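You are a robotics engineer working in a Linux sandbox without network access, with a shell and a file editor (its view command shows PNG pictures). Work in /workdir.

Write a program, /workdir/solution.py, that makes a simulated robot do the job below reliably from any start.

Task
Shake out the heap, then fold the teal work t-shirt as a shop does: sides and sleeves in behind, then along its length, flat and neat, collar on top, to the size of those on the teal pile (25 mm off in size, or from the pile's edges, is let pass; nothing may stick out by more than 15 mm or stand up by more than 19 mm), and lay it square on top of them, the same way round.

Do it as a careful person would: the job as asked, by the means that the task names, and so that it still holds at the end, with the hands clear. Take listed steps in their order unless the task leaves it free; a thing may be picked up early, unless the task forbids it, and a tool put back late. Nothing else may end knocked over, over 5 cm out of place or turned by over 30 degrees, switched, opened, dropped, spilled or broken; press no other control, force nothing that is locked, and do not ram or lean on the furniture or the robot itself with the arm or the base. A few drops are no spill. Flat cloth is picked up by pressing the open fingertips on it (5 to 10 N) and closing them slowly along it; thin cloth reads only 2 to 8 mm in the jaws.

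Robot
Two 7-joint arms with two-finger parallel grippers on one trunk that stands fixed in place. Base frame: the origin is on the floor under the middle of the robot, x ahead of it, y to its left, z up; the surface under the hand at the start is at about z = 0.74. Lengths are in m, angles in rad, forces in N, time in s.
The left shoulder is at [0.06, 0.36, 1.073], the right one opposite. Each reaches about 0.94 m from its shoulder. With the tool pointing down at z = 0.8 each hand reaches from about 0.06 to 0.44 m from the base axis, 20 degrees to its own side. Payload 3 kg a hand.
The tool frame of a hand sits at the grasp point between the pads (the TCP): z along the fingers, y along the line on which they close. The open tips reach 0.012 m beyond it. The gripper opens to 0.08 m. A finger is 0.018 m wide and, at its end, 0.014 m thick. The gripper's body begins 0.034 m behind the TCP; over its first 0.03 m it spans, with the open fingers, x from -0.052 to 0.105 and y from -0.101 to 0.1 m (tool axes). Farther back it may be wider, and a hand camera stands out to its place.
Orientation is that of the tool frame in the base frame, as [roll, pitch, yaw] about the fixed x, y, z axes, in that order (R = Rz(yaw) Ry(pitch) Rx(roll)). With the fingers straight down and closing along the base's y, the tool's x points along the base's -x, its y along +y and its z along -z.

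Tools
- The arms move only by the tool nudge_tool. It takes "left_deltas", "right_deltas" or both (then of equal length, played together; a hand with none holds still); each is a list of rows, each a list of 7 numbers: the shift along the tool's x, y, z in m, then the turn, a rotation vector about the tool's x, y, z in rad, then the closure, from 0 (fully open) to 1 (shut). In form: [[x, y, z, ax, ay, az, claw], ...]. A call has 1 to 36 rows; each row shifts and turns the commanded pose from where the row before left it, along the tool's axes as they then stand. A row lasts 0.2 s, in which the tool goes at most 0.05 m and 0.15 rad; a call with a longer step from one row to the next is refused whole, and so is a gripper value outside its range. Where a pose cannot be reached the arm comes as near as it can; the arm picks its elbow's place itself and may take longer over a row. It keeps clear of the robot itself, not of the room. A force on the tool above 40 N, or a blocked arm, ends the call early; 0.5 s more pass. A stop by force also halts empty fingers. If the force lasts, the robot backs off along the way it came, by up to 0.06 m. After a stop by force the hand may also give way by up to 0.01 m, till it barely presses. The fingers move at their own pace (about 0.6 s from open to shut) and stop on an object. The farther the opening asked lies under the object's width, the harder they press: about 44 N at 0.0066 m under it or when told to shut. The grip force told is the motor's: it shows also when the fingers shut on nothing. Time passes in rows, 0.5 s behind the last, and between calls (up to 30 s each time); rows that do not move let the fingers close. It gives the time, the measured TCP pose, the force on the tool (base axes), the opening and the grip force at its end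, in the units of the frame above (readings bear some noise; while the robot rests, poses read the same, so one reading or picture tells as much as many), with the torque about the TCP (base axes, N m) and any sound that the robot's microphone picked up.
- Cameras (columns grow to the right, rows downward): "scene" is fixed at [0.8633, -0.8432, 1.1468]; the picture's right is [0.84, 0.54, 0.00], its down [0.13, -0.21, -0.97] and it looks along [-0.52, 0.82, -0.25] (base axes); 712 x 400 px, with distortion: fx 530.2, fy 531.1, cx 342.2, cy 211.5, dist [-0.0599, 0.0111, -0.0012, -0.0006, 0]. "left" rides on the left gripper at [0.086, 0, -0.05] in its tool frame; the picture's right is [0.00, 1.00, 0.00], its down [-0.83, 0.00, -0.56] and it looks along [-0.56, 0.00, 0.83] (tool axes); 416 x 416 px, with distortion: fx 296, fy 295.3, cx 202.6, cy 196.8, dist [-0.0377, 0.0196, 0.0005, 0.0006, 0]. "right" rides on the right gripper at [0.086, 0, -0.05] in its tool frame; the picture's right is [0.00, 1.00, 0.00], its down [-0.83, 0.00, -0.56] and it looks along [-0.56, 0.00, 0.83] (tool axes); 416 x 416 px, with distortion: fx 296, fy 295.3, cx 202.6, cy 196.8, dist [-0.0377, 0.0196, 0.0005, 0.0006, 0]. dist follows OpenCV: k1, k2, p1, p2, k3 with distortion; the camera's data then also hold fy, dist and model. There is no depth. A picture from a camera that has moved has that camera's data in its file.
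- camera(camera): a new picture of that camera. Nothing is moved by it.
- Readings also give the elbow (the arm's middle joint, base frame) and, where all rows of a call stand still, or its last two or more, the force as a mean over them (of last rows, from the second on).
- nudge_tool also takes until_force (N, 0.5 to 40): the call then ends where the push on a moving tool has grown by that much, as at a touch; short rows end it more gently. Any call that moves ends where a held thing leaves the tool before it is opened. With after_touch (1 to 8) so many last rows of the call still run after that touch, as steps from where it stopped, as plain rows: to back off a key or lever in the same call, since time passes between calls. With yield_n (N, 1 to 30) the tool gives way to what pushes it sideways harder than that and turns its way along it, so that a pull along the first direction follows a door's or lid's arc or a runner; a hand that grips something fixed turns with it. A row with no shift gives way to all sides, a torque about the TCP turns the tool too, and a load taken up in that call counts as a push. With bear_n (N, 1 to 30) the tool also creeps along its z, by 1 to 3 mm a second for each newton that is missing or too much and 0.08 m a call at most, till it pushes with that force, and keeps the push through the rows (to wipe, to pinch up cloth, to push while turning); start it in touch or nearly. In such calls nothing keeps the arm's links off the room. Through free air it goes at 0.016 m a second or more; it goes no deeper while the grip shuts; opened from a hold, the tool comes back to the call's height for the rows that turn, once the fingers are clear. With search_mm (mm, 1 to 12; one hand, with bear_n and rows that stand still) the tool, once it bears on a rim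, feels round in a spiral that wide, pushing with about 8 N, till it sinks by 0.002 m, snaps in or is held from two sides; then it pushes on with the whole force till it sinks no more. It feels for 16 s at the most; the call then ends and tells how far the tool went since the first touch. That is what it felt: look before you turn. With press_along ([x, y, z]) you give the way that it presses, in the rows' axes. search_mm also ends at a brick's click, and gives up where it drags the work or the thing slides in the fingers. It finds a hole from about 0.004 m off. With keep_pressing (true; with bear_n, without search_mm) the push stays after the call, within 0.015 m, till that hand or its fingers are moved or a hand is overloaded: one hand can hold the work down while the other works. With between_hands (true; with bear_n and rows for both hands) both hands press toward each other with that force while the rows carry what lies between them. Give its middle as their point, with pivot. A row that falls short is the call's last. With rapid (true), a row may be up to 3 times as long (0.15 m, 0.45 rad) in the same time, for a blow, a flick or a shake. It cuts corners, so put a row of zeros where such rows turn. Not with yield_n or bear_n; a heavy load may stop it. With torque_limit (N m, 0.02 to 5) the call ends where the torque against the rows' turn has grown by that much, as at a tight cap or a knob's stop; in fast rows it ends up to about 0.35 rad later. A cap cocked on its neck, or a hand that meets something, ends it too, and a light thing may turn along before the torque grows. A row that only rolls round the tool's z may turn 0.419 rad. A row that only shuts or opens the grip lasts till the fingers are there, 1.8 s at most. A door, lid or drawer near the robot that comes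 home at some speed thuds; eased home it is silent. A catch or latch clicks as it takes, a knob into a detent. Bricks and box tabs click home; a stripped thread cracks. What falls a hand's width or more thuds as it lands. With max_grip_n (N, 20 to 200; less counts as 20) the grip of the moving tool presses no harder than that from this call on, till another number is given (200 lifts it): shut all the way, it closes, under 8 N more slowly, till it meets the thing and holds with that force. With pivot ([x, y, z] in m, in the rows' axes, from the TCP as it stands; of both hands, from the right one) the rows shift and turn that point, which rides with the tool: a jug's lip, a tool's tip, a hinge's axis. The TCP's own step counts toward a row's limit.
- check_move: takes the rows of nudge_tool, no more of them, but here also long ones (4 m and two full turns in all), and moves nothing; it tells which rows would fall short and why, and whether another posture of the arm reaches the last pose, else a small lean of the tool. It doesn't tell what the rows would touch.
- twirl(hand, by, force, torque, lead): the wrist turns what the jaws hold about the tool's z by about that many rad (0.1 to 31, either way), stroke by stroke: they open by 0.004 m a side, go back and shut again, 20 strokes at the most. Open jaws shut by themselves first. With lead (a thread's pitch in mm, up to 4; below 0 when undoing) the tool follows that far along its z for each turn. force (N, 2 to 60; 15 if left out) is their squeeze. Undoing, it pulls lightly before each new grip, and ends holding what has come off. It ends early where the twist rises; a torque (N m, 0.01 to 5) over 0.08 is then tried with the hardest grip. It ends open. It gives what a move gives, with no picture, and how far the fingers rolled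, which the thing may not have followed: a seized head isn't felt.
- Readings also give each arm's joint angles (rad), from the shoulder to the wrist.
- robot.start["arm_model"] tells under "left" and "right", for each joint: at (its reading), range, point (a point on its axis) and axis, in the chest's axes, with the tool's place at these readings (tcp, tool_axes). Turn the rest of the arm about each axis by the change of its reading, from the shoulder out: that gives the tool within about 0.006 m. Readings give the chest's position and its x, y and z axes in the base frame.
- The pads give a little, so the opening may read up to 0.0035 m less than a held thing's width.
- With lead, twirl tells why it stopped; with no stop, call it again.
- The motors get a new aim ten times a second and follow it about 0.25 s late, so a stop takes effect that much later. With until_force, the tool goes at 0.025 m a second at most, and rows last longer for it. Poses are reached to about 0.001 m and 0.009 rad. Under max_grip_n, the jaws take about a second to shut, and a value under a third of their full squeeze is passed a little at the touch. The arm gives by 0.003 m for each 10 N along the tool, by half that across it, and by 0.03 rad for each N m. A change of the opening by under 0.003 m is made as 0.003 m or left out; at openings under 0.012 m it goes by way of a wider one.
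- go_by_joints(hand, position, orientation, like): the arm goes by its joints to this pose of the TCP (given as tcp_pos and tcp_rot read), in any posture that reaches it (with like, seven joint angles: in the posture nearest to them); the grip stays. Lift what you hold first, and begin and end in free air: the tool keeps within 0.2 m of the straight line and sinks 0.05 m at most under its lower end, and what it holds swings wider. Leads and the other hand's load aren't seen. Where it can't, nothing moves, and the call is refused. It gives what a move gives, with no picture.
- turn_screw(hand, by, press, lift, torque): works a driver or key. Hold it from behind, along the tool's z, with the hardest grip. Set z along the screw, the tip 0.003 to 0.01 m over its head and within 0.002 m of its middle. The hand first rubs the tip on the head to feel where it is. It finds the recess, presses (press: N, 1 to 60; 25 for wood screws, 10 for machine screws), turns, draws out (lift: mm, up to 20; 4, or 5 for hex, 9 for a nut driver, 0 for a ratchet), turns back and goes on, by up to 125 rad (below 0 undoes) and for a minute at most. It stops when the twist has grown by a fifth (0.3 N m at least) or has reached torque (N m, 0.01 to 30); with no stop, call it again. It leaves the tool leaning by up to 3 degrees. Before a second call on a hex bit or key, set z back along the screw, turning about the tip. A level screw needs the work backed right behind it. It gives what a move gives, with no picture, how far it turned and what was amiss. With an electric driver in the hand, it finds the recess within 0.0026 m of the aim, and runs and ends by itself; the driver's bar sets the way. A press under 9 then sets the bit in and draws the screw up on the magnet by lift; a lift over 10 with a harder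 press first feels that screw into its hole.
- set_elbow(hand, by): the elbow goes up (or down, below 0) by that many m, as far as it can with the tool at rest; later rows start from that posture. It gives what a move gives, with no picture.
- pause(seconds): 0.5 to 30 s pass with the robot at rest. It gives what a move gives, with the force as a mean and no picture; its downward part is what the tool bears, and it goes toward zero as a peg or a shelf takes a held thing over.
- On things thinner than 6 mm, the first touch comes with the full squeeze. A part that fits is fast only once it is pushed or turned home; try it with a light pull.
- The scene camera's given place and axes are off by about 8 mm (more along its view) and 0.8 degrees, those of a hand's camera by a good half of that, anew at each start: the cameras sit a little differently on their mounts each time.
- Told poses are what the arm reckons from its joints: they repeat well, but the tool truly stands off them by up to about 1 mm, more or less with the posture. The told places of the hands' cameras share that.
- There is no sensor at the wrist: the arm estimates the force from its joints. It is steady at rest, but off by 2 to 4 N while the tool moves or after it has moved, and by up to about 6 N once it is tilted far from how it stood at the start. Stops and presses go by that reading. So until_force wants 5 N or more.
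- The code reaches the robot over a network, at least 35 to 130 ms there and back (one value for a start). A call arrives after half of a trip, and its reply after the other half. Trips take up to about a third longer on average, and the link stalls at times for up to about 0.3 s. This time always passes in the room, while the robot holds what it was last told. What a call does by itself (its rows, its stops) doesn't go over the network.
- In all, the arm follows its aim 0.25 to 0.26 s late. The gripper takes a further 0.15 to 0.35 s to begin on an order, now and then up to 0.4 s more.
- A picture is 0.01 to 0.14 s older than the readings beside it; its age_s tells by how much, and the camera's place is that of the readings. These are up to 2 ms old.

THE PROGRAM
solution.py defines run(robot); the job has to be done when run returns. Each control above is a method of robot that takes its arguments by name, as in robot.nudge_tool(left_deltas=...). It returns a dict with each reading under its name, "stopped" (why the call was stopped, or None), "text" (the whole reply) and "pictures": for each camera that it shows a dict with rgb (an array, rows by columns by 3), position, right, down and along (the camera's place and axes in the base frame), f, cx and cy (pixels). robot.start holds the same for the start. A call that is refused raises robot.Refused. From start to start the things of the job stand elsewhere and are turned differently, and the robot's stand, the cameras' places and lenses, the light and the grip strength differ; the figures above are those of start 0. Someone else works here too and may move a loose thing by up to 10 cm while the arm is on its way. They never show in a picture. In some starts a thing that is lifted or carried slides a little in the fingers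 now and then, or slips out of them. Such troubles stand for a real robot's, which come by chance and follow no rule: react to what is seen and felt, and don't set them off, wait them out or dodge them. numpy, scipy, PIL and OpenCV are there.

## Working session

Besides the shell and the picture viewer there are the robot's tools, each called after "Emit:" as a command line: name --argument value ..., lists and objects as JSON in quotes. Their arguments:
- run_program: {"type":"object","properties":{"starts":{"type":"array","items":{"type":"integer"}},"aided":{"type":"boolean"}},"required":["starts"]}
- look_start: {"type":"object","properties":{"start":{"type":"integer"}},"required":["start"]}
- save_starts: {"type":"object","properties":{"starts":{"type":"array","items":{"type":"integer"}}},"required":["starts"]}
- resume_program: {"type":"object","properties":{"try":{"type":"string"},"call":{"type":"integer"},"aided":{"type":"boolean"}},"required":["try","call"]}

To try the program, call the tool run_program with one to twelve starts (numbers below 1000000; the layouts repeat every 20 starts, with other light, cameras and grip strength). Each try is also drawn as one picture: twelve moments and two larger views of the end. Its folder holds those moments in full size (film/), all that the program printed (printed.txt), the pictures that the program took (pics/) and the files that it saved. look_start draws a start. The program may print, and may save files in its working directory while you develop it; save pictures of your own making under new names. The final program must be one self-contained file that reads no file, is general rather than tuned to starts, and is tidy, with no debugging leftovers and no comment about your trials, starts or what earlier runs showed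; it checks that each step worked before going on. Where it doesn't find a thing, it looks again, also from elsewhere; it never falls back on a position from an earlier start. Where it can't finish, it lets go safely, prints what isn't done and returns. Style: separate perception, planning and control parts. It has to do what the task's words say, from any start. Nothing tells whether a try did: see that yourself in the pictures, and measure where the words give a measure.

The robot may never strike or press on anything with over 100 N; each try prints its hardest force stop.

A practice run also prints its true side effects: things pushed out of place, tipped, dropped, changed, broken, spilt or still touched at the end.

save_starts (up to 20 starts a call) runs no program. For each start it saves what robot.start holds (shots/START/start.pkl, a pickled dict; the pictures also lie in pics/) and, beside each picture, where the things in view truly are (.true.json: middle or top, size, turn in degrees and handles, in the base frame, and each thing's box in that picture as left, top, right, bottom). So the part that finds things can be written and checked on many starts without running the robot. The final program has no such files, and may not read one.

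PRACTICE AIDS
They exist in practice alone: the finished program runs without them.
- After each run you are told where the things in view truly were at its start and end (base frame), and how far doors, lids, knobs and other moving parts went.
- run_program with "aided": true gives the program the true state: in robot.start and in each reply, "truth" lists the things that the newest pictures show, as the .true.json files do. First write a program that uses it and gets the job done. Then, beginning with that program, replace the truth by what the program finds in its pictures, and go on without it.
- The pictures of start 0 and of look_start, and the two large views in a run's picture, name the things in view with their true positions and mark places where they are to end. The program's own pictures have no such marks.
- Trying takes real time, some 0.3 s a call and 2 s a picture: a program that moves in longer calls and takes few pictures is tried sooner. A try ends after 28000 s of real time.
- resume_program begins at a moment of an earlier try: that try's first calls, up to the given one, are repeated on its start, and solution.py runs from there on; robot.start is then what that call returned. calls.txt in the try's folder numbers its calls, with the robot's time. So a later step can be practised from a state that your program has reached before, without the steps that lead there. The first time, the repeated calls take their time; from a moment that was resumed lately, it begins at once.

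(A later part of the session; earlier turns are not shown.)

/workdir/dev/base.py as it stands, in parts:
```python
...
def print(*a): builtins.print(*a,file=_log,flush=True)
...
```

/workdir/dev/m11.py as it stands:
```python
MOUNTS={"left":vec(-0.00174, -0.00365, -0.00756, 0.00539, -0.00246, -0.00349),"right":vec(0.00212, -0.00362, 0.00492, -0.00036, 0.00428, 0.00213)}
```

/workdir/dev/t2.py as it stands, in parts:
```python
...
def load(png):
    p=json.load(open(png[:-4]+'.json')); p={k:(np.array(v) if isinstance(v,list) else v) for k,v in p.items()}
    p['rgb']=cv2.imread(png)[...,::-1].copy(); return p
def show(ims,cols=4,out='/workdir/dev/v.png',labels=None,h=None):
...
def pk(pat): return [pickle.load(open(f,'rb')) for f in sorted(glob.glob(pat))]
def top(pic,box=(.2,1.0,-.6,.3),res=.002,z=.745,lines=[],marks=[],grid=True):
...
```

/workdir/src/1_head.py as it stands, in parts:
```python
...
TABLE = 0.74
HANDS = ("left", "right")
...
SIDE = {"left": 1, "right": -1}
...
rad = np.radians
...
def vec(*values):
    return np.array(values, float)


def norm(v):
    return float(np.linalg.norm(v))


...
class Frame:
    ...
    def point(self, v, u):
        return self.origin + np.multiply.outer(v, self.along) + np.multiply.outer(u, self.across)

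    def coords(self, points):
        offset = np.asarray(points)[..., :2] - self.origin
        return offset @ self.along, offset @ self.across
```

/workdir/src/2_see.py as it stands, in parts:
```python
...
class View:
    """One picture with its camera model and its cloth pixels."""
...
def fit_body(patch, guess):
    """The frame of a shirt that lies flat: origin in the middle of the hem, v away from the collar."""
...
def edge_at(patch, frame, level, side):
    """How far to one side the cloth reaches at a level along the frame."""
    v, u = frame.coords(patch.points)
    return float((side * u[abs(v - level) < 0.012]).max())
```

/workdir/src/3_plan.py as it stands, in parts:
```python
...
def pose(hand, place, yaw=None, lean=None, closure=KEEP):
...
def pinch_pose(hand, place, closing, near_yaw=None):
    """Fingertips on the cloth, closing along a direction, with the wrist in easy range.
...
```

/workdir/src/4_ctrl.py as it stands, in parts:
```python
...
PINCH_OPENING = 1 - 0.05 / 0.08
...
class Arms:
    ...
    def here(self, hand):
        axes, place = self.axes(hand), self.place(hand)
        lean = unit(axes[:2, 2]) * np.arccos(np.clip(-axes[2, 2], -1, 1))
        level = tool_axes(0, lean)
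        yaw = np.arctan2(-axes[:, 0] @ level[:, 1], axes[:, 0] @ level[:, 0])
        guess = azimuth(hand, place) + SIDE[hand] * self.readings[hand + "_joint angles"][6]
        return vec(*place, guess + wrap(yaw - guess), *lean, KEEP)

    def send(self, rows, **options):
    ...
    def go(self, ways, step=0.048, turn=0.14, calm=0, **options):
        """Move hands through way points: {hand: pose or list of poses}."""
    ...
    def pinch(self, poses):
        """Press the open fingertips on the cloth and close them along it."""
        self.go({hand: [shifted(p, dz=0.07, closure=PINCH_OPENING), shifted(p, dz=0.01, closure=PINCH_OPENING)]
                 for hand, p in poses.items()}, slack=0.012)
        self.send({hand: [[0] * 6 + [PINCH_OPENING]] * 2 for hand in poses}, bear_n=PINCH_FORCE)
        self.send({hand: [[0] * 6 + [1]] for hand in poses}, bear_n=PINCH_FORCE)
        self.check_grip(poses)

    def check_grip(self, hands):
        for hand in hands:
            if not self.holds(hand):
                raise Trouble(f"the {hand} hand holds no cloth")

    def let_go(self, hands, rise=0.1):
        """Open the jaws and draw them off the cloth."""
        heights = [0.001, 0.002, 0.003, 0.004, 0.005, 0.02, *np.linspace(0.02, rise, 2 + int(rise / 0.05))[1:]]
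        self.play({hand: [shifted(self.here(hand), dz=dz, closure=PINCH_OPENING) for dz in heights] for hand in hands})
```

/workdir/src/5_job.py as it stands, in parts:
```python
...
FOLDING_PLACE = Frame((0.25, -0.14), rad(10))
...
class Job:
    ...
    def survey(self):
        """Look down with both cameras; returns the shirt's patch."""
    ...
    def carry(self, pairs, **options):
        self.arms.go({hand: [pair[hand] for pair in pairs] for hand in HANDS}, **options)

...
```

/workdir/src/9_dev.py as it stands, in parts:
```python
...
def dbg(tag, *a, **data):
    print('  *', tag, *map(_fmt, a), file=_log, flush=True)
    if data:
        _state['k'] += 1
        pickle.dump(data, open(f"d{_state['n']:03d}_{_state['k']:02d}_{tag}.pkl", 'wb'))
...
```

```bash
cd /workdir; cat src/5_job.py src/9_dev.py build.py dev/x1.py dev/m11.py dev/sv.py dev/t2.py dev/pics.py; cat runs/013_start11/log.txt
```

```text
# ------------------------------------------------------------------- the job

FOLDING_PLACE = Frame((0.25, -0.14), rad(10))
MIDDLE_Y = -0.12
DIAGONAL = 0.69
SWING_ROWS = 7


class Job:
    def __init__(self, robot):
        self.arms = Arms(robot)
        self.pile = None
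        self.views = []

    def calibrate(self):
        """Find how each hand camera sits on its mount, from four views of the table."""
        views = {hand: [] for hand in HANDS}
        for eye, target, yaw in [((0.35, 0.18, 1.15), (0.5, 0.2), 40), ((0.62, 0.2, 1.2), (0.5, 0.2), -160),
                                 ((0.5, 0.3, 1.25), (0.52, 0.1), -70), ((0.38, 0.22, 1.4), (0.55, 0.12), 0)]:
            self.arms.go({hand: camera_pose(hand, vec(eye[0], MIDDLE_Y + SIDE[hand] * eye[1], eye[2]),
                                            vec(target[0], MIDDLE_Y + SIDE[hand] * target[1], TABLE),
                                            SIDE[hand] * rad(yaw)) for hand in HANDS})
            for hand in HANDS:
                views[hand].append(self.arms.look(hand))
        self.arms.mounts = {hand: calibrate(views[hand]) for hand in HANDS}
        dbg('mounts', mounts=self.arms.mounts)  #DEV

    def survey(self):
        """Look down with both cameras; returns the shirt's patch."""
        arms = self.arms
        arms.go({"left": camera_pose("left", vec(0.40, 0.02, 1.42), vec(0.64, -0.08, TABLE), 0),
                 "right": camera_pose("right", vec(0.40, -0.42, 1.42), vec(0.62, -0.44, TABLE), 0)})
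        self.views = [arms.look(hand) for hand in HANDS]
        self.pile = track_pile(self.views[1], self.pile) if self.pile else find_pile(self.views[1])
        if self.pile is None:
            raise Trouble("the pile is not in sight")
        return self.shirt_in(self.views)

    def shirt_in(self, views):
        shirt = find_shirt(views, self.pile)
        if shirt is None:
            raise Trouble("the shirt is not in sight")
        dbg('shirt', self.pile.origin, self.pile.turn, shirt.area, shirt=shirt.outline, pile=self.pile.corners())  #DEV
        return shirt

    def pinch_tip(self, hand, shirt, tip):
        inward = shirt.inward(tip)
        dbg('tip', hand, tip, inward, marks=[tip])  #DEV
        self.arms.pinch({hand: pinch_pose(hand, tip + 0.02 * inward, inward)})

    def take_lobe(self, shirt):
        for place in shirt.lobes():
            for hand in ("right", "left"):
                if can_pinch(hand, place):
                    self.pinch_tip(hand, shirt, place)
                    return hand
        raise Trouble("the shirt is out of reach")

    def hang(self, hand, over):
        """Lift the shirt clear of the table; returns the length that hangs down."""
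        arms, other = self.arms, OTHER[hand]
        grip = vec(0.52, MIDDLE_Y - 0.02, 1.6)
        watch = camera_pose(other, vec(0.36, grip[1] + 0.62 * SIDE[other], 1.05), vec(*grip[:2], 1.05))
        arms.go({hand: [pose(hand, vec(*over, max(arms.place(hand)[2], 1.0))), pose(hand, grip, lean=rad(80))],
                 other: [shifted(arms.here(other), dz=0.1 * (arms.place(other)[2] < 1.1)), watch]}, calm=SWING_ROWS)
        arms.check_grip([hand])
        length = hanging_length(arms.look(other), self.pile, arms.place(hand))
        dbg('length', hand, length)  #DEV
        if length < 0.15:
            raise Trouble("the shirt does not hang from the hand")
        return length

    def take_lowest(self, hand, length):
        """Trail the lowest tip onto the table and pinch it with the other hand."""
        arms, other = self.arms, OTHER[hand]
        way = vec(0, SIDE[hand])
        spot = vec(0.55, MIDDLE_Y) - 0.1 * way
        touch = pose(hand, vec(*spot, TABLE + length + 0.02))
        trailed = pose(hand, vec(*(spot + 0.38 * way), TABLE + max(length - 0.2, 0.15)))
        watch = camera_pose(other, vec(*(spot - 0.1 * way), 1.2), vec(*(spot + 0.07 * way), TABLE), angle(way))
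        arms.go({hand: [touch, trailed], other: [arms.here(other), watch]}, calm=SWING_ROWS)
        shirt = self.shirt_in([arms.look(other)])
        self.pinch_tip(other, shirt, shirt.tip(-way))

    def pair(self, x, z, apart, y=MIDDLE_Y):
        """Both hands side by side, with the cloth between them."""
        return {hand: pose(hand, vec(x, y + SIDE[hand] * apart / 2, z), 0) for hand in HANDS}

    def carry(self, pairs, **options):
        self.arms.go({hand: [pair[hand] for pair in pairs] for hand in HANDS}, **options)

    def raised(self):
        return {hand: shifted(self.arms.here(hand), dz=0.15 * (self.arms.place(hand)[2] < 0.85)) for hand in HANDS}

    def tighten(self, most):
        """Move the hands apart till the cloth is taut; returns how far apart they should stay."""
        arms = self.arms
        way = unit(arms.place("left") - arms.place("right"))
        arms.go({hand: shifted(arms.here(hand), *(SIDE[hand] * most / 2 * way)) for hand in HANDS},
                slack=1, until_force=5)
        arms.check_grip(HANDS)
        apart = norm(arms.place("left") - arms.place("right")) - 0.012
        dbg('apart', apart)  #DEV
        return apart

    def diagonal_to_sleeves(self, length):
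        """From a sleeve and the opposite hem corner, change the hem corner for the other sleeve."""
        arms, apart = self.arms, length - 0.06
        self.carry([self.raised(), self.pair(0.78, 1.24, apart)], calm=6)
        arms.check_grip(HANDS)
        share = {hand: cloth_below(arms.look(hand), self.pile, arms.place(hand)) for hand in HANDS}
        dbg('share', share)  #DEV
        keeper = max(HANDS, key=share.get)
        free = OTHER[keeper]
        self.carry([self.pair(0.78, 1.18, apart), self.pair(0.40, 0.94, apart), self.pair(0.36, 0.84, apart - 0.02)])
        arms.let_go([free])
        arms.go({free: camera_pose(free, vec(0.45, MIDDLE_Y + SIDE[free] * 0.2, 1.35),
                                   vec(0.6, MIDDLE_Y + SIDE[free] * 0.1, TABLE), 0)})
        shirt = self.shirt_in([arms.look(free)])
        self.pinch_tip(free, shirt, shirt.tip(unit(vec(1, 0.6 * SIDE[free]))))

    def show_hem(self):
        """Hold the shirt by its sleeves and trail its hem out on the table."""
        self.carry([self.raised(), self.pair(0.62, 1.32, 0.57)])
        apart = self.tighten(0.14)
        self.carry([self.pair(0.86, 1.3, apart)], calm=6)
        self.carry([self.pair(0.86, 1.23, apart), self.pair(0.42, 1.0, apart), self.pair(0.35, 0.84, apart - 0.05)])
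        self.arms.let_go(HANDS)

    def lay_by_hem(self, shirt):
        """Take both hem corners, shake the shirt out and lay it with its collar toward the robot."""
        arms, place = self.arms, FOLDING_PLACE
        corners = {hand: shirt.tip(unit(vec(1, SIDE[hand]))) for hand in HANDS}
        across = unit(corners["left"] - corners["right"])
        down = -perp(across)
        grips = {hand: corners[hand] - 0.018 * down - 0.015 * SIDE[hand] * across for hand in HANDS}
        dbg('hem', corners, marks=list(corners.values()))  #DEV
        arms.pinch({hand: pinch_pose(hand, grips[hand], across, angle(down) - SIDE[hand] * np.pi) for hand in HANDS})

        def held(v, z, apart):
            return {hand: sheet_pose(hand, vec(*place.point(v, SIDE[hand] * apart / 2), z),
                                     place.turn + np.pi, place.along) for hand in HANDS}

        self.carry([self.raised(), held(0.2, 1.42, norm(grips["left"] - grips["right"]) - 0.02)], calm=SWING_ROWS)
        apart = self.tighten(0.12)
        flicks = [held(0.2, z, apart) for z in (1.5, 1.5, 1.39, 1.39) * 2 + (1.42,)]
        arms.play({hand: [shifted(f[hand], closure=1) for f in flicks] for hand in HANDS}, rapid=True)
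        start, dip = [(-0.04, 0.1), (-0.04, 0.2), (0.0, 0.04)][_state['rng'].integers(3)]  #DEV
        dbg('variant', start, dip)  #DEV
        self.carry([held(start, 1.42, apart)], calm=SWING_ROWS)
        low = TABLE + 0.61 - dip
        self.carry([held(v, z, apart) for v, z in np.linspace((start, low), (0.6, TABLE + 0.04), 8)])
        arms.check_grip(HANDS)
        arms.let_go(HANDS)

    def open_out(self):
        arms = self.arms
        shirt = self.survey()
        hand, over = self.take_lobe(shirt), shirt.middle
        for _ in range(4):
            length = self.hang(hand, over)
            self.take_lowest(hand, length)
            if length > DIAGONAL:
                break
            over = (arms.place("left") + arms.place("right"))[:2] / 2
            arms.go({hand: pose(hand, vec(*arms.place(hand)[:2], TABLE + 0.1))})
            arms.let_go([hand])
            hand = OTHER[hand]
        self.diagonal_to_sleeves(length)
        self.show_hem()
        self.lay_by_hem(self.survey())
        self.survey()


def run(robot):
    job = Job(robot)
    try:
        job.calibrate()
        job.open_out()
        job.arms.go({'left': camera_pose('left', vec(.3, -.13, 1.05), vec(.32, -.13, TABLE), -QUARTER), 'right': pose('right', vec(.45, -.6, 1.2))})  #DEV
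        job.arms.look('left')  #DEV
    except Trouble as trouble:
        print("Not done:", trouble)


import pickle, sys, time
_log = open('log.txt', 'w')
np.set_printoptions(precision=3, suppress=True, linewidth=200)
_state = dict(n=0, t0=time.time(), k=0)
def _fmt(a):
    if isinstance(a, (float, np.floating)): return '%.3f' % a
    if isinstance(a, dict): return '{' + ', '.join(f'{k}: {_fmt(v)}' for k, v in a.items()) + '}'
    if isinstance(a, (list, tuple)): return '[' + ', '.join(map(_fmt, a)) + ']'
    return str(a)
def dbg(tag, *a, **data):
    print('  *', tag, *map(_fmt, a), file=_log, flush=True)
    if data:
        _state['k'] += 1
        pickle.dump(data, open(f"d{_state['n']:03d}_{_state['k']:02d}_{tag}.pkl", 'wb'))
class _Proxy:
    def __init__(s, r): s.r = r; s.start = r.start; s.Refused = r.Refused
    def __getattr__(s, name):
        def call(**kw):
            f = sys._getframe(1); names = []
            while f and len(names) < 2:
                if f.f_code.co_name not in ('send', 'play', 'go', 'look', '<listcomp>', '<dictcomp>'): names.append(f.f_code.co_name)
                f = f.f_back
            rep = getattr(s.r, name)(**kw); _state['n'] += 1; n = _state['n']
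            if name == 'camera':
                c = kw['camera']; pic = dict(rep['pictures'][c]); pic['truth'] = rep.get('truth'); pic['hand'] = c
                if c in HANDS: pic['tcp'] = rep.get(c + '_tcp_pos'); pic['rot'] = rep.get(c + '_tcp_rot')
                pickle.dump(pic, open(f'p{n:03d}_{names[0]}_{c}.pkl', 'wb'))
                t = [t for t in rep.get('truth') or [] if 'work' in t['name']]
                print(f'#{n} camera {c}', *([] if not t else [{k: t[0][k] for k in ('own_corners', 'neck', 'top_z', 'lies_open')}]), file=_log, flush=True)
            elif name == 'check_move': pass
            else:
                hs = [h for h in HANDS if h + '_deltas' in kw or kw.get('hand') == h]
                print(f'#{n}', '<'.join(names), 't=%.1f real=%.0f' % (rep['clock'], time.time() - _state['t0']), rep.get('stopped') or '',
                      *[f"\n    {h[0]} p={np.array(rep[h+'_tcp_pos'])} F={rep[h+'_contact_force']} w={rep[h+'_gripper_width']} q={np.round(rep[h+'_joint angles'],1).tolist()}" for h in hs], file=_log, flush=True)
                if not rep['text'].startswith('clock'): print('    TEXT', rep['text'].split('clock:')[0].strip(), file=_log, flush=True)
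            return rep
        return call
_run = run
def run(robot):
    _state['rng'] = np.random.default_rng(int(next(iter(robot.start['pictures'].values()))['rgb'].sum())) if robot.start.get('pictures') else np.random.default_rng(0)
    _run(_Proxy(robot))
import sys,glob
final='--final' in sys.argv
extra=[a for a in sys.argv[1:] if a.endswith('.py')]
parts=[f for f in sorted(glob.glob('/workdir/src/[1-8]*.py'))]
text=''.join(open(f).read() for f in parts+extra)
if final: text=''.join(l for l in text.splitlines(True) if not l.rstrip().endswith('#DEV'))
else: text+=open('/workdir/src/9_dev.py').read()
open('/workdir/solution.py','w').write(text)
compile(text,'solution.py','exec'); print(len(text.splitlines()),'lines')
def fold_over(self, moves):
    """moves: hand -> (grip, landing)"""
    arms = self.arms
    arms.pinch({hand: pinch_pose(hand, grip, landing - grip) for hand, (grip, landing) in moves.items()})
    ways = {}
    for hand, (grip, landing) in moves.items():
        start = arms.here(hand); reach = norm(landing - grip) / 2
        ways[hand] = []
        for t in np.linspace(0, np.pi, 9)[1:]:
            xy = grip + (landing - grip) * (1 - np.cos(t)) / 2
            z = TABLE + 0.017 + 0.018 * t / np.pi + 0.6 * reach * np.sin(t)
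            ways[hand].append(pose(hand, vec(*xy, z), start[3]))
    arms.go(ways, step=0.04)
    arms.check_grip(moves)
    arms.let_go(list(moves))
Job.fold_over = fold_over

def run(robot):
    job = Job(robot); job.arms.mounts = MOUNTS
    try:
        shirt = job.survey()
        body = fit_body(shirt, FOLDING_PLACE)
        dbg('body', body.origin, np.degrees(body.turn), body.length, body.width)
        half = 0.14
        def move(v, u, side):
            return body.point(v, side * u), body.point(v, side * (2 * half - u + 0.028))
        def sleeve(side):
            v, u = body.coords(shirt.points)
            ok = (shirt.points[:, 0] > 0.29) & (shirt.points[:, 1] < 0.17)
            score = np.where(ok, side * u - 8 * (v + 0.49) ** 2, -1); k = np.argmax(score)
            return move(v[k], edge_at(shirt, body, v[k], side) - 0.015, side)
        def hem(side):
            return move(-0.1, edge_at(shirt, body, -0.1, side) - 0.012, side)
        plan = [{'left': sleeve(1), 'right': hem(-1)}, {'left': hem(1), 'right': sleeve(-1)}]
        for moves in plan:
            dbg('moves', moves, marks=[p for m in moves.values() for p in m])
            job.fold_over(moves)
            s = job.survey()
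            dbg('edges', [[round(edge_at(s, body, v, side), 3) for v in np.arange(-0.55, 0, 0.05)] for side in (1, -1)])
    except Trouble as trouble:
        print("Not done:", trouble)
MOUNTS={"left":vec(-0.00174, -0.00365, -0.00756, 0.00539, -0.00246, -0.00349),"right":vec(0.00212, -0.00362, 0.00492, -0.00036, 0.00428, 0.00213)}
# sv.py RUN TAG INDEX [cols] [starts..]: k-th look of that tag of each start, with marks
exec(open('/workdir/dev/t2.py').read())
def view_of(d,f):
    p=pickle.load(open(f,'rb')); m=pk(d+'/d*_mounts.pkl')
    return View(p,m[0]['mounts'][p['hand']] if m else np.zeros(6))
if __name__=='__main__':
    n=int(sys.argv[1]); tag=sys.argv[2]; k=int(sys.argv[3]); cols=int(sys.argv[4]) if len(sys.argv)>4 else 4
    ims=[];lab=[]
    for d in runs(n):
        if sys.argv[5:] and sid(d) not in sys.argv[5:]: continue
        fs=sorted(glob.glob(d+f'/p*_{tag}*.pkl'))
        if k>=len(fs) or not fs: continue
        f=fs[k]; c=int(os.path.basename(f)[1:4])
        lines=[];marks=[]
        for g in pk(d+f'/d{c:03d}_*')+pk(d+f'/d{c+1:03d}_*'):
            lines+=[g[x] for x in ('fit',) if x in g]; marks+=list(g.get('marks',[]))
        ims.append(top(view_of(d,f),(.18,1.0,-.58,.3),res=.0027,lines=lines,marks=marks)); lab.append(sid(d))
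    show(ims,cols,labels=lab)
import json,glob,os,sys,pickle
for _f in sorted(glob.glob('/workdir/src/[1-8]*.py')): exec(compile(open(_f).read(),_f,'exec'))
np.set_printoptions(precision=3,suppress=True,linewidth=200)
def dbg(*a,**k): pass
def load(png):
    p=json.load(open(png[:-4]+'.json')); p={k:(np.array(v) if isinstance(v,list) else v) for k,v in p.items()}
    p['rgb']=cv2.imread(png)[...,::-1].copy(); return p
def show(ims,cols=4,out='/workdir/dev/v.png',labels=None,h=None):
    if h: ims=[cv2.resize(i,(int(i.shape[1]*h/i.shape[0]),h),interpolation=cv2.INTER_AREA if h<i.shape[0] else cv2.INTER_CUBIC) for i in ims]
    H=max(i.shape[0] for i in ims);W=max(i.shape[1] for i in ims); cols=min(cols,len(ims))
    M=np.zeros((H*((len(ims)+cols-1)//cols),W*cols,3),np.uint8)
    for k,i in enumerate(ims):
        if i.ndim==2: i=np.dstack([i]*3)
        M[k//cols*H:k//cols*H+i.shape[0],k%cols*W:k%cols*W+i.shape[1]]=i
        if labels: cv2.putText(M,str(labels[k]),(k%cols*W+4,k//cols*H+i.shape[0]-6),0,.5,(255,255,0),1,cv2.LINE_AA)
    cv2.imwrite(out,M[...,::-1])
def pk(pat): return [pickle.load(open(f,'rb')) for f in sorted(glob.glob(pat))]
def top(pic,box=(.2,1.0,-.6,.3),res=.002,z=.745,lines=[],marks=[],grid=True):
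    v=pic if isinstance(pic,View) else View(pic); x0,x1,y0,y1=box
    X,Y=np.meshgrid(np.arange(x0,x1,res),np.arange(y0,y1,res),indexing='ij')
    uv=v.project(np.dstack([X,Y,0*X+z])).astype(np.float32)
    im=cv2.remap(v.rgb,uv[...,0],uv[...,1],cv2.INTER_CUBIC)
    px=lambda P:np.round((np.asarray(P)[...,1::-1]-[y0,x0])/res*8).astype(np.int32)
    if grid:
        for x in np.arange(np.ceil(x0*10)/10,x1-res,.1):
            r=int(round((x-x0)/res)); im[r:r+1,::8]=255; cv2.putText(im,'%.1f'%x,(0,r),0,.35,(255,255,0))
        for y in np.arange(np.ceil(y0*10)/10,y1-res,.1):
            c=int(round((y-y0)/res)); im[::8,c:c+1]=255; cv2.putText(im,'%.1f'%y,(c,10),0,.35,(255,255,0))
    for k,l in enumerate(lines): cv2.polylines(im,[px(l)],True,[(255,0,0),(255,255,0),(255,0,255)][k%3],1,cv2.LINE_AA,3)
    for m in marks: cv2.circle(im,tuple(map(int,px(m))),32,(255,0,255),2,cv2.LINE_AA,3)
    return im
def runs(n): return sorted(glob.glob(f'/workdir/runs/{n:03d}_*'),key=lambda d:int(d.split('start')[-1]))
def sid(d): return d.split('start')[-1]
exec(open('/workdir/dev/tools.py').read())
ims=[];lab=[]
cols=int(sys.argv[1]); h=int(sys.argv[2]); sel=eval('np.s_['+sys.argv[3]+']')
for d in sys.argv[4:]:
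    fs=[f for f in sorted(glob.glob(d+'/pics/*.png')) if not os.path.basename(f).startswith('000')]
    fs=fs[sel] if isinstance(sel,slice) else [fs[i] for i in np.atleast_1d(sel) if i<len(fs)]
    for f in fs:
        im=cv2.imread(f)[...,::-1]
        if 'scene' in f: im=cv2.resize(im,(416,234),interpolation=cv2.INTER_AREA); im=np.vstack([im,np.zeros((182,416,3),np.uint8)])
        ims.append(im); lab.append(d.split('start')[-1].strip('/')+':'+os.path.basename(f)[:-4])
show(ims,cols,labels=lab,h=h)
#1 survey<run t=125.9 real=729  
    l p=[0.47 0.01 1.35] F=[0.1, -0.6, 0.6] w=0.079 q=[0.8, 0.2, -0.2, 1.2, 0.3, 2.0, 0.7] 
    r p=[ 0.468 -0.422  1.347] F=[0.6, -1.5, 0.7] w=0.08 q=[0.0, -0.2, -0.1, 1.5, -0.1, 2.1, -0.1]
#2 camera left {'own_corners': [[0.829, 0.192, 0.74], [0.92, -0.254, 0.742], [0.349, -0.371, 0.741], [0.29, 0.184, 0.758]], 'neck': [0.245, -0.176, 0.711], 'top_z': 0.764, 'lies_open': 0.91}
#3 camera right {'own_corners': [[0.829, 0.192, 0.74], [0.92, -0.254, 0.742], [0.349, -0.371, 0.741], [0.29, 0.184, 0.758]], 'neck': [0.245, -0.176, 0.711], 'top_z': 0.764, 'lies_open': 0.91}
  * shirt [ 0.485 -0.738] 0.113 0.314
  * body [ 0.872 -0.031] 12.047 0.676 0.471
  * moves {left: [[0.312 0.182], [ 0.383 -0.152]], right: [[ 0.821 -0.27 ], [ 0.792 -0.135]]}
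#4 pinch<fold_over t=132.1 real=744  
    l p=[0.312 0.181 0.761] F=[0.6, -0.5, 1.4] w=0.0501 q=[0.8, 0.3, 0.0, 2.9, 0.9, -0.0, -3.0] 
    r p=[ 0.82  -0.266  0.762] F=[2.5, 0.0, -0.9] w=0.051 q=[0.1, 1.1, -0.0, 1.1, 0.0, 0.9, -0.1]
#5 pinch<fold_over t=133.0 real=750  
    l p=[0.311 0.181 0.759] F=[1.6, -0.5, 1.3] w=0.0501 q=[0.8, 0.3, 0.1, 2.9, 1.0, -0.0, -3.0] 
    r p=[ 0.821 -0.266  0.757] F=[1.3, 0.4, 2.4] w=0.051 q=[0.1, 1.1, -0.0, 1.1, 0.0, 0.9, -0.1]
#6 pinch<fold_over t=138.6 real=797  
    l p=[0.311 0.181 0.755] F=[1.0, 1.1, 8.8] w=0.0036 q=[0.7, 0.3, 0.1, 2.8, 1.0, -0.0, -3.1] 
    r p=[ 0.821 -0.265  0.755] F=[0.9, 0.4, 7.5] w=0.0037 q=[0.1, 1.2, -0.0, 1.1, 0.0, 0.9, -0.1]
#7 fold_over<run t=142.4 real=825  
    l p=[ 0.382 -0.153  0.771] F=[0.5, 0.6, -0.1] w=0.0036 q=[1.4, 0.7, -0.4, 2.0, 0.5, 0.6, -2.2] 
    r p=[ 0.79  -0.136  0.772] F=[2.2, -2.3, -1.1] w=0.0037 q=[0.3, 1.1, -0.0, 1.2, 0.0, 0.9, 0.1]
#8 let_go<fold_over t=144.9 real=841  
    l p=[ 0.382 -0.152  0.872] F=[-0.7, -0.7, 0.2] w=0.0498 q=[1.5, 0.5, -0.5, 2.0, 0.4, 0.7, -2.2] 
    r p=[ 0.791 -0.135  0.872] F=[1.5, -1.3, 2.0] w=0.0499 q=[0.3, 0.9, -0.0, 1.2, 0.0, 1.0, 0.1]
#9 survey<run t=150.4 real=845  
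    l p=[0.471 0.01  1.35 ] F=[-0.9, 0.4, 0.9] w=0.0778 q=[1.4, 0.3, -1.0, 1.1, 0.5, 2.0, 0.6] 
    r p=[ 0.468 -0.42   1.348] F=[1.6, -0.2, 0.1] w=0.08 q=[0.1, -0.2, -0.2, 1.5, -0.1, 2.1, -0.1]
#10 camera left {'own_corners': [[0.854, 0.093, 0.749], [0.857, -0.185, 0.754], [0.367, -0.36, 0.741], [0.371, -0.161, 0.771]], 'neck': [0.24, -0.173, 0.714], 'top_z': 0.778, 'lies_open': 0.63}
#11 camera right {'own_corners': [[0.854, 0.093, 0.749], [0.857, -0.185, 0.754], [0.367, -0.36, 0.741], [0.371, -0.161, 0.771]], 'neck': [0.24, -0.173, 0.714], 'top_z': 0.778, 'lies_open': 0.63}
  * shirt [ 0.485 -0.738] 0.113 0.213
  * edges [[0.134, 0.136, 0.137, 0.143, 0.143, 0.145, 0.147, 0.152, 0.156, 0.158, 0.163], [0.276, 0.263, 0.234, 0.206, 0.183, 0.168, 0.149, 0.147, 0.146, 0.147, 0.151]]
  * moves {left: [[0.728 0.166], [0.756 0.032]], right: [[ 0.415 -0.396], [ 0.37  -0.185]]}
#12 pinch<fold_over t=154.9 real=856  
    l p=[0.728 0.166 0.762] F=[0.1, -0.7, 0.2] w=0.0498 q=[0.9, 1.1, -0.7, 1.5, 0.8, 0.9, 0.1] 
    r p=[ 0.412 -0.395  0.762] F=[1.0, -0.6, 1.4] w=0.0489 q=[0.0, 0.3, -0.1, 2.8, 0.3, 0.0, -0.5]
#13 pinch<fold_over t=155.9 real=864  
    l p=[0.728 0.166 0.756] F=[0.4, 0.0, 1.1] w=0.0498 q=[0.8, 1.1, -0.7, 1.5, 0.8, 0.9, 0.1] 
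    r p=[ 0.412 -0.395  0.76 ] F=[0.6, -0.3, 1.5] w=0.0489 q=[0.0, 0.3, -0.1, 2.8, 0.3, 0.0, -0.6]
#14 pinch<fold_over t=158.2 real=884  
    l p=[0.727 0.166 0.752] F=[-3.1, -0.2, 8.0] w=0.0 q=[0.8, 1.1, -0.7, 1.5, 0.8, 0.9, 0.1] 
    r p=[ 0.413 -0.395  0.758] F=[-0.6, 0.1, 6.7] w=0.0034 q=[0.0, 0.3, -0.0, 2.8, 0.3, 0.0, -0.6]
```

```bash
cd /workdir; ls runs/013_start11; cat > dev/q.py <<'EOF'
# q.py DIR file-globs... : top views
exec(open('/workdir/dev/t2.py').read())
exec(open('/workdir/dev/m11.py').read())
d=sys.argv[1]; ims=[];lab=[]
m=pk(d+'/d*_mounts.pkl'); m=m[0]['mounts'] if m else MOUNTS
for g in sys.argv[2:]:
    for f in sorted(glob.glob(d+'/p'+g+'*.pkl')):
        p=pickle.load(open(f,'rb'))
        ims.append(top(View(p,m[p['hand']]),(.18,1.0,-.58,.3),res=.0018)); lab.append(os.path.basename(f)[:-4])
show(ims,2,labels=lab)
EOF
python3 dev/q.py runs/013_start11 002 003 010 011
```

```text
calls.txt
d003_01_shirt.pkl
d003_02_moves.pkl
d011_03_shirt.pkl
d011_04_moves.pkl
film
film.png
log.txt
p002_survey_left.pkl
p003_survey_right.pkl
p010_survey_left.pkl
p011_survey_right.pkl
pics
printed.txt
solution.py
```

View /workdir/dev/v.png

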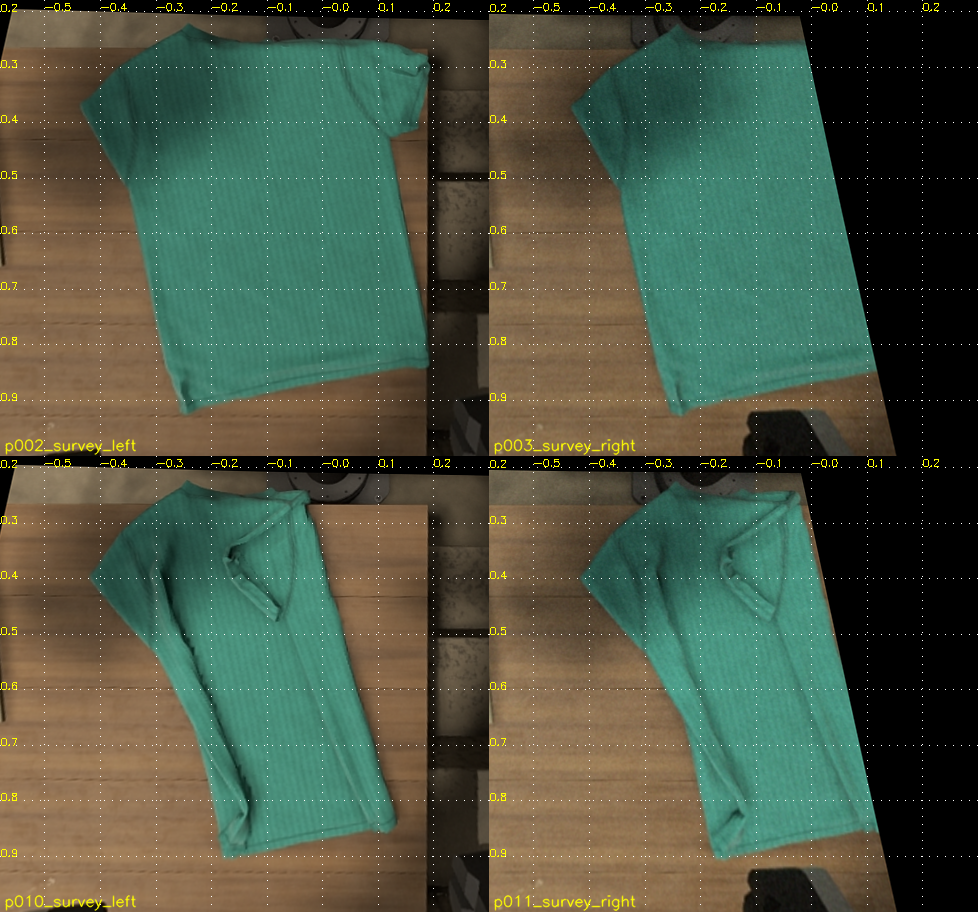

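```bash
cd /workdir; cat > dev/x2.py <<'EOF'
def fold_over(self, moves, closing=None, rise=0.6, spread=False, land=0.03):
    """moves: hand -> (grip, landing)"""
    arms = self.arms
    arms.pinch({hand: pinch_pose(hand, grip, landing - grip) for hand, (grip, landing) in moves.items()})
    ways = {}
    for hand, (grip, landing) in moves.items():
        start = arms.here(hand); reach = norm(landing - grip) / 2
        ways[hand] = []
        for t in np.linspace(0, np.pi, 9)[1:]:
            xy = grip + (landing - grip) * (1 - np.cos(t)) / 2
            z = TABLE + 0.017 + (land - 0.017) * t / np.pi + rise * reach * np.sin(t)
            ways[hand].append(pose(hand, vec(*xy, z), start[3]))
    arms.go(ways, step=0.04)
    arms.check_grip(moves)
    if spread:
        arms.send({hand: [[0] * 6 + [1]] * 3 for hand in moves}, bear_n=3)
        arms.send({hand: [[0] * 6 + [PINCH_OPENING]] for hand in moves}, bear_n=3)
    arms.let_go(list(moves))
Job.fold_over = fold_over

def scene(job):
    job.arms.robot.camera(camera='scene')

def run(robot):
    job = Job(robot); job.arms.mounts = MOUNTS; arms = job.arms
    try:
        shirt = job.survey()
        body = fit_body(shirt, FOLDING_PLACE)
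        dbg('body', body.origin, np.degrees(body.turn), body.length, body.width)
        half = 0.14
        def sleeve(side, shirt):
            v, u = body.coords(shirt.points)
            ok = (shirt.points[:, 0] > 0.29) & (shirt.points[:, 1] < 0.17)
            score = np.where(ok, side * u - 8 * (v + 0.49) ** 2, -1); k = np.argmax(score)
            v, u = v[k], edge_at(shirt, body, v[k], side) - 0.015
            return body.point(v, side * u), body.point(v + 0.02, side * (2 * half - u + 0.028))
        for hand in HANDS:
            moves = {hand: sleeve(SIDE[hand], shirt)}
            dbg('moves', moves, marks=[p for m in moves.values() for p in m])
            job.fold_over(moves, spread=True, land=0.022)
            shirt = job.survey()
            dbg('edges', [[round(edge_at(shirt, body, v, side), 3) for v in np.arange(-0.55, 0, 0.05)] for side in (1, -1)])
        scene(job)
        moves = {hand: (body.point(-0.08, SIDE[hand] * 0.115), body.point(-0.64 + 0.08 + 0.028, SIDE[hand] * 0.115)) for hand in HANDS}
        job.fold_over(moves, rise=0.6, land=0.04)
        shirt = job.survey(); scene(job)
        v, u = body.coords(shirt.points); end = np.median([v[abs(u - k) < 0.01].max() for k in np.linspace(-0.1, 0.1, 11)])
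        dbg('fold', end)
        arms.pinch({hand: pinch_pose(hand, body.point(end - 0.012, SIDE[hand] * 0.11), body.along) for hand in HANDS})
        yaws = {hand: arms.here(hand)[3] for hand in HANDS}
        def held(v, z, lean=0):
            return {hand: pose(hand, vec(*body.point(v, SIDE[hand] * 0.11), z), yaws[hand], rad(lean) * body.along) for hand in HANDS}
        job.carry([held(end - 0.03, TABLE + 0.1), held(end - 0.12, TABLE + 0.3), held(end - 0.15, TABLE + 0.45), held(-0.1, TABLE + 0.45, 20)], calm=5)
        scene(job)
        job.carry([held(-0.1, TABLE + 0.39, 20), held(-0.16, TABLE + 0.33, 20), held(-0.3, TABLE + 0.2, 20)], step=0.03)
        scene(job)
        job.carry([held(-0.47, TABLE + 0.06, 20), held(-0.5, TABLE + 0.035, 10)], step=0.03)
        scene(job)
        arms.let_go(HANDS)
        job.survey(); scene(job)
    except Trouble as trouble:
        print("Not done:", trouble)
EOF
python3 build.py dev/m11.py dev/x2.py
```

```text
845 lines
```

Emit:
resume_program --try "012_start11" --call 55 --aided true

```text
start 11: the program ran to its end; ended at 213 s after 47 calls; force stops 0; side effects: none; picture: runs/014_start11/film.png
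truly, at the start (base frame, m): teal work t-shirt middle [0.519, -0.235, 0.781], its own corners (two of the hem, then the upper outer ends) [[0.424, -0.248, 0.749], [0.527, -0.213, 0.741], [0.433, -0.342, 0.748], [0.444, -0.171, 0.741]], the middle of its top edge [0.625, -0.269, 0.744], 12% lying open; folded teal t-shirt middle [0.489, -0.74, 0.778], turned -83.0 degrees; folded teal t-shirt middle [0.494, -0.74, 0.758], turned -86.0 degrees; laundry board middle [0.49, -0.745, 0.744], turned -84.0 degrees
truly, at the end (base frame, m): teal work t-shirt middle [0.509, -0.109, 0.751], its own corners (two of the hem, then the upper outer ends) [[0.604, 0.075, 0.755], [0.677, -0.267, 0.742], [0.615, -0.176, 0.749], [0.554, -0.072, 0.745]], the middle of its top edge [0.694, -0.057, 0.742], 36% lying open
```

```bash
cd /workdir; grep -v "^    [lr] " runs/014_start11/log.txt | cut -c1-260; ls runs/014_start11/*.pkl; sed -i 's/show(ims,2/show(ims,int(os.environ.get("C",2))/; s/(.18,1.0,-.58,.3),res=.0018/eval(os.environ.get("B","(.18,1.0,-.58,.3)")),res=float(os.environ.get("R",.0018))/' dev/q.py; B="(.2,.98,-.46,.22)" R=.0017 C=4 python3 dev/q.py runs/014_start11 '01*survey_left' '02*survey_left' '03*survey_left' '04*survey_left'
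```

```text
#1 survey<run t=125.8 real=1  
#2 camera left {'own_corners': [[0.829, 0.192, 0.74], [0.92, -0.254, 0.742], [0.349, -0.371, 0.741], [0.29, 0.184, 0.758]], 'neck': [0.245, -0.176, 0.711], 'top_z': 0.764, 'lies_open': 0.91}
#3 camera right {'own_corners': [[0.829, 0.192, 0.74], [0.92, -0.254, 0.742], [0.349, -0.371, 0.741], [0.29, 0.184, 0.758]], 'neck': [0.245, -0.176, 0.711], 'top_z': 0.764, 'lies_open': 0.91}
  * shirt [ 0.485 -0.737] 0.111 0.314
  * body [ 0.871 -0.031] 12.032 0.677 0.471
  * moves {left: [[0.312 0.182], [ 0.402 -0.147]]}
#4 pinch<fold_over t=131.7 real=11  
#5 pinch<fold_over t=132.7 real=19  
#6 pinch<fold_over t=135.1 real=37  
#7 fold_over<run t=138.9 real=66  
#8 fold_over<run t=140.0 real=76  
#9 fold_over<run t=141.6 real=89  
#10 let_go<fold_over t=144.0 real=102  
#11 survey<run t=148.8 real=106  
#12 camera left {'own_corners': [[0.843, 0.134, 0.754], [0.918, -0.256, 0.742], [0.349, -0.37, 0.741], [0.374, -0.134, 0.768]], 'neck': [0.243, -0.168, 0.711], 'top_z': 0.774, 'lies_open': 0.75}
#13 camera right {'own_corners': [[0.843, 0.134, 0.754], [0.918, -0.256, 0.742], [0.349, -0.37, 0.741], [0.374, -0.134, 0.768]], 'neck': [0.243, -0.168, 0.711], 'top_z': 0.774, 'lies_open': 0.75}
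  * shirt [ 0.485 -0.737] 0.111 0.255
  * edges [[0.138, 0.143, 0.145, 0.149, 0.155, 0.159, 0.164, 0.170, 0.175, 0.181, 0.185], [0.285, 0.269, 0.253, 0.236, 0.237, 0.236, 0.235, 0.234, 0.234, 0.234, 0.232]]
  * moves {right: [[ 0.429 -0.386], [ 0.407 -0.184]]}
#14 pinch<fold_over t=152.4 real=112  
#15 pinch<fold_over t=153.3 real=118  
#16 pinch<fold_over t=155.3 real=132  
#17 fold_over<run t=157.5 real=151  
#18 fold_over<run t=158.7 real=161  
#19 fold_over<run t=160.3 real=173  
#20 let_go<fold_over t=162.7 real=188  
#21 survey<run t=165.8 real=191  
#22 camera left {'own_corners': [[0.843, 0.134, 0.754], [0.904, -0.267, 0.755], [0.34, -0.234, 0.752], [0.374, -0.137, 0.769]], 'neck': [0.246, -0.169, 0.71], 'top_z': 0.777, 'lies_open': 0.62}
#23 camera right {'own_corners': [[0.843, 0.134, 0.754], [0.904, -0.267, 0.755], [0.34, -0.234, 0.752], [0.374, -0.137, 0.769]], 'neck': [0.246, -0.169, 0.71], 'top_z': 0.777, 'lies_open': 0.62}
  * shirt [ 0.485 -0.737] 0.111 0.209
  * edges [[0.137, 0.143, 0.146, 0.149, 0.155, 0.160, 0.164, 0.170, 0.174, 0.181, 0.187], [0.141, 0.146, 0.151, 0.157, 0.163, 0.169, 0.179, 0.188, 0.197, 0.203, 0.207]]
#24 camera scene {'own_corners': [[0.843, 0.134, 0.754], [0.904, -0.267, 0.755], [0.34, -0.234, 0.752], [0.374, -0.137, 0.769]], 'neck': [0.246, -0.169, 0.71], 'top_z': 0.777, 'lies_open': 0.62}
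#25 pinch<fold_over t=170.4 real=199  
#26 pinch<fold_over t=171.9 real=208  
#27 pinch<fold_over t=177.4 real=244  
#28 fold_over<run t=181.8 real=278  
#29 let_go<fold_over t=184.2 real=295  
#30 survey<run t=187.6 real=300  
#31 camera left {'own_corners': [[0.388, 0.004, 0.785], [0.487, -0.296, 0.777], [0.353, -0.23, 0.751], [0.384, -0.135, 0.763]], 'neck': [0.249, -0.166, 0.721], 'top_z': 0.801, 'lies_open': 0.31}
#32 camera right {'own_corners': [[0.388, 0.004, 0.785], [0.487, -0.296, 0.777], [0.353, -0.23, 0.751], [0.384, -0.135, 0.763]], 'neck': [0.249, -0.166, 0.721], 'top_z': 0.801, 'lies_open': 0.31}
  * shirt [ 0.485 -0.737] 0.111 0.102
#33 camera scene {'own_corners': [[0.388, 0.004, 0.785], [0.487, -0.296, 0.777], [0.353, -0.23, 0.751], [0.384, -0.135, 0.763]], 'neck': [0.249, -0.166, 0.721], 'top_z': 0.801, 'lies_open': 0.31}
  * fold -0.318
#34 pinch<run t=192.1 real=317  
#35 pinch<run t=193.1 real=326  
#36 pinch<run t=195.1 real=347  
#37 carry<run t=200.4 real=397  
#38 camera scene {'own_corners': [[0.728, 0.095, 0.867], [0.772, -0.247, 0.879], [0.797, -0.139, 0.943], [0.764, -0.04, 0.976]], 'neck': [0.792, -0.04, 0.844], 'top_z': 1.194, 'lies_open': 0.08}
#39 carry<run t=203.5 real=427  
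#40 camera scene {'own_corners': [[0.665, 0.085, 0.747], [0.696, -0.259, 0.741], [0.669, -0.171, 0.746], [0.606, -0.061, 0.745]], 'neck': [0.769, -0.049, 0.742], 'top_z': 0.95, 'lies_open': 0.21}
#41 carry<run t=206.2 real=457  
#42 camera scene {'own_corners': [[0.603, 0.075, 0.756], [0.677, -0.267, 0.742], [0.614, -0.176, 0.75], [0.554, -0.072, 0.745]], 'neck': [0.694, -0.057, 0.742], 'top_z': 0.785, 'lies_open': 0.34}
#43 let_go<run t=208.7 real=479  
#44 survey<run t=212.3 real=483  
#45 camera left {'own_corners': [[0.604, 0.075, 0.755], [0.677, -0.267, 0.742], [0.615, -0.176, 0.749], [0.554, -0.072, 0.745]], 'neck': [0.694, -0.057, 0.742], 'top_z': 0.783, 'lies_open': 0.36}
#46 camera right {'own_corners': [[0.604, 0.075, 0.755], [0.677, -0.267, 0.742], [0.615, -0.176, 0.749], [0.554, -0.072, 0.745]], 'neck': [0.694, -0.057, 0.742], 'top_z': 0.783, 'lies_open': 0.36}
  * shirt [ 0.485 -0.737] 0.111 0.121
#47 camera scene {'own_corners': [[0.604, 0.075, 0.755], [0.677, -0.267, 0.742], [0.615, -0.176, 0.749], [0.554, -0.072, 0.745]], 'neck': [0.694, -0.057, 0.742], 'top_z': 0.783, 'lies_open': 0.36}
runs/014_start11/d003_01_shirt.pkl
runs/014_start11/d003_02_moves.pkl
runs/014_start11/d013_03_shirt.pkl
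runs/014_start11/d013_04_moves.pkl
runs/014_start11/d023_05_shirt.pkl
runs/014_start11/d032_06_shirt.pkl
runs/014_start11/d046_07_shirt.pkl
runs/014_start11/p002_survey_left.pkl
runs/014_start11/p003_survey_right.pkl
runs/014_start11/p012_survey_left.pkl
runs/014_start11/p013_survey_right.pkl
runs/014_start11/p022_survey_left.pkl
runs/014_start11/p023_survey_right.pkl
runs/014_start11/p024_scene_scene.pkl
runs/014_start11/p031_survey_left.pkl
runs/014_start11/p032_survey_right.pkl
runs/014_start11/p033_scene_scene.pkl
runs/014_start11/p038_scene_scene.pkl
runs/014_start11/p040_scene_scene.pkl
runs/014_start11/p042_scene_scene.pkl
runs/014_start11/p045_survey_left.pkl
runs/014_start11/p046_survey_right.pkl
runs/014_start11/p047_scene_scene.pkl
```

View /workdir/dev/v.png

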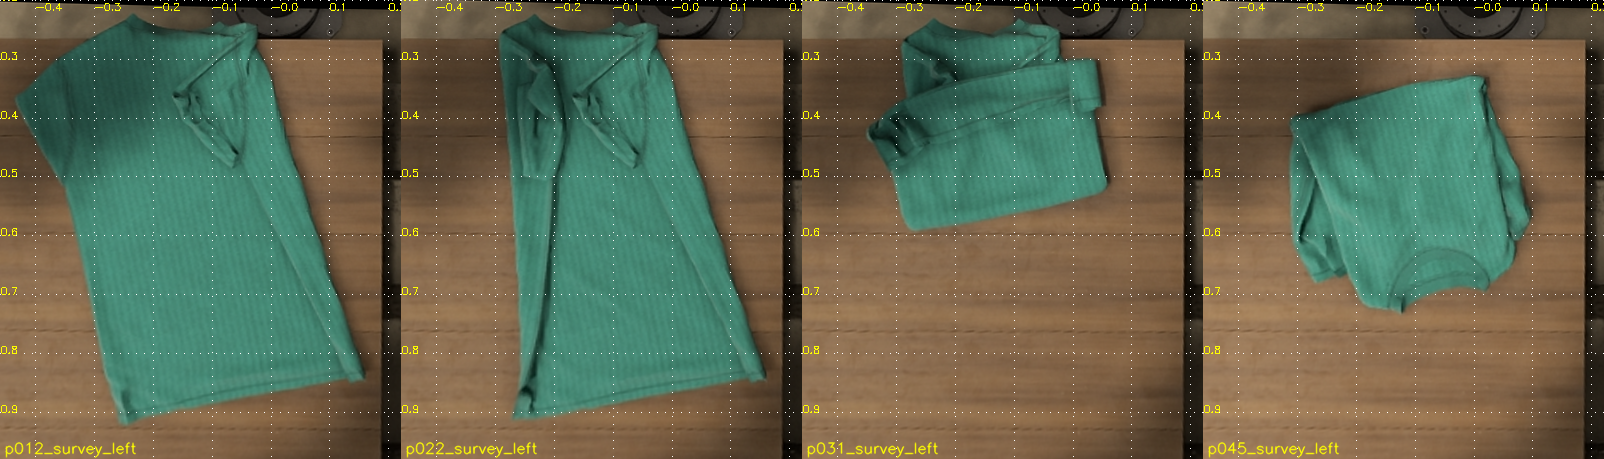

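```bash
cd /workdir; cat > dev/sc.py <<'EOF'
# sc.py DIR x0 x1 y0 y1 zoom cols globs: crops of raw pictures
exec(open('/workdir/dev/t2.py').read())
d=sys.argv[1]; x0,x1,y0,y1=map(int,sys.argv[2:6]); z=float(sys.argv[6]); cols=int(sys.argv[7]); ims=[];lab=[]
for g in sys.argv[8:]:
    for f in sorted(glob.glob(d+'/p'+g+'*.pkl')):
        p=pickle.load(open(f,'rb')); ims.append(cv2.resize(np.asarray(p['rgb'])[y0:y1,x0:x1],None,fx=z,fy=z,interpolation=cv2.INTER_CUBIC)); lab.append(f.split('start')[-1][:-4])
show(ims,cols,labels=lab)
EOF
python3 dev/sc.py runs/014_start11 200 660 20 400 1.15 3 '*scene_scene'
```

```text
(no output)
```

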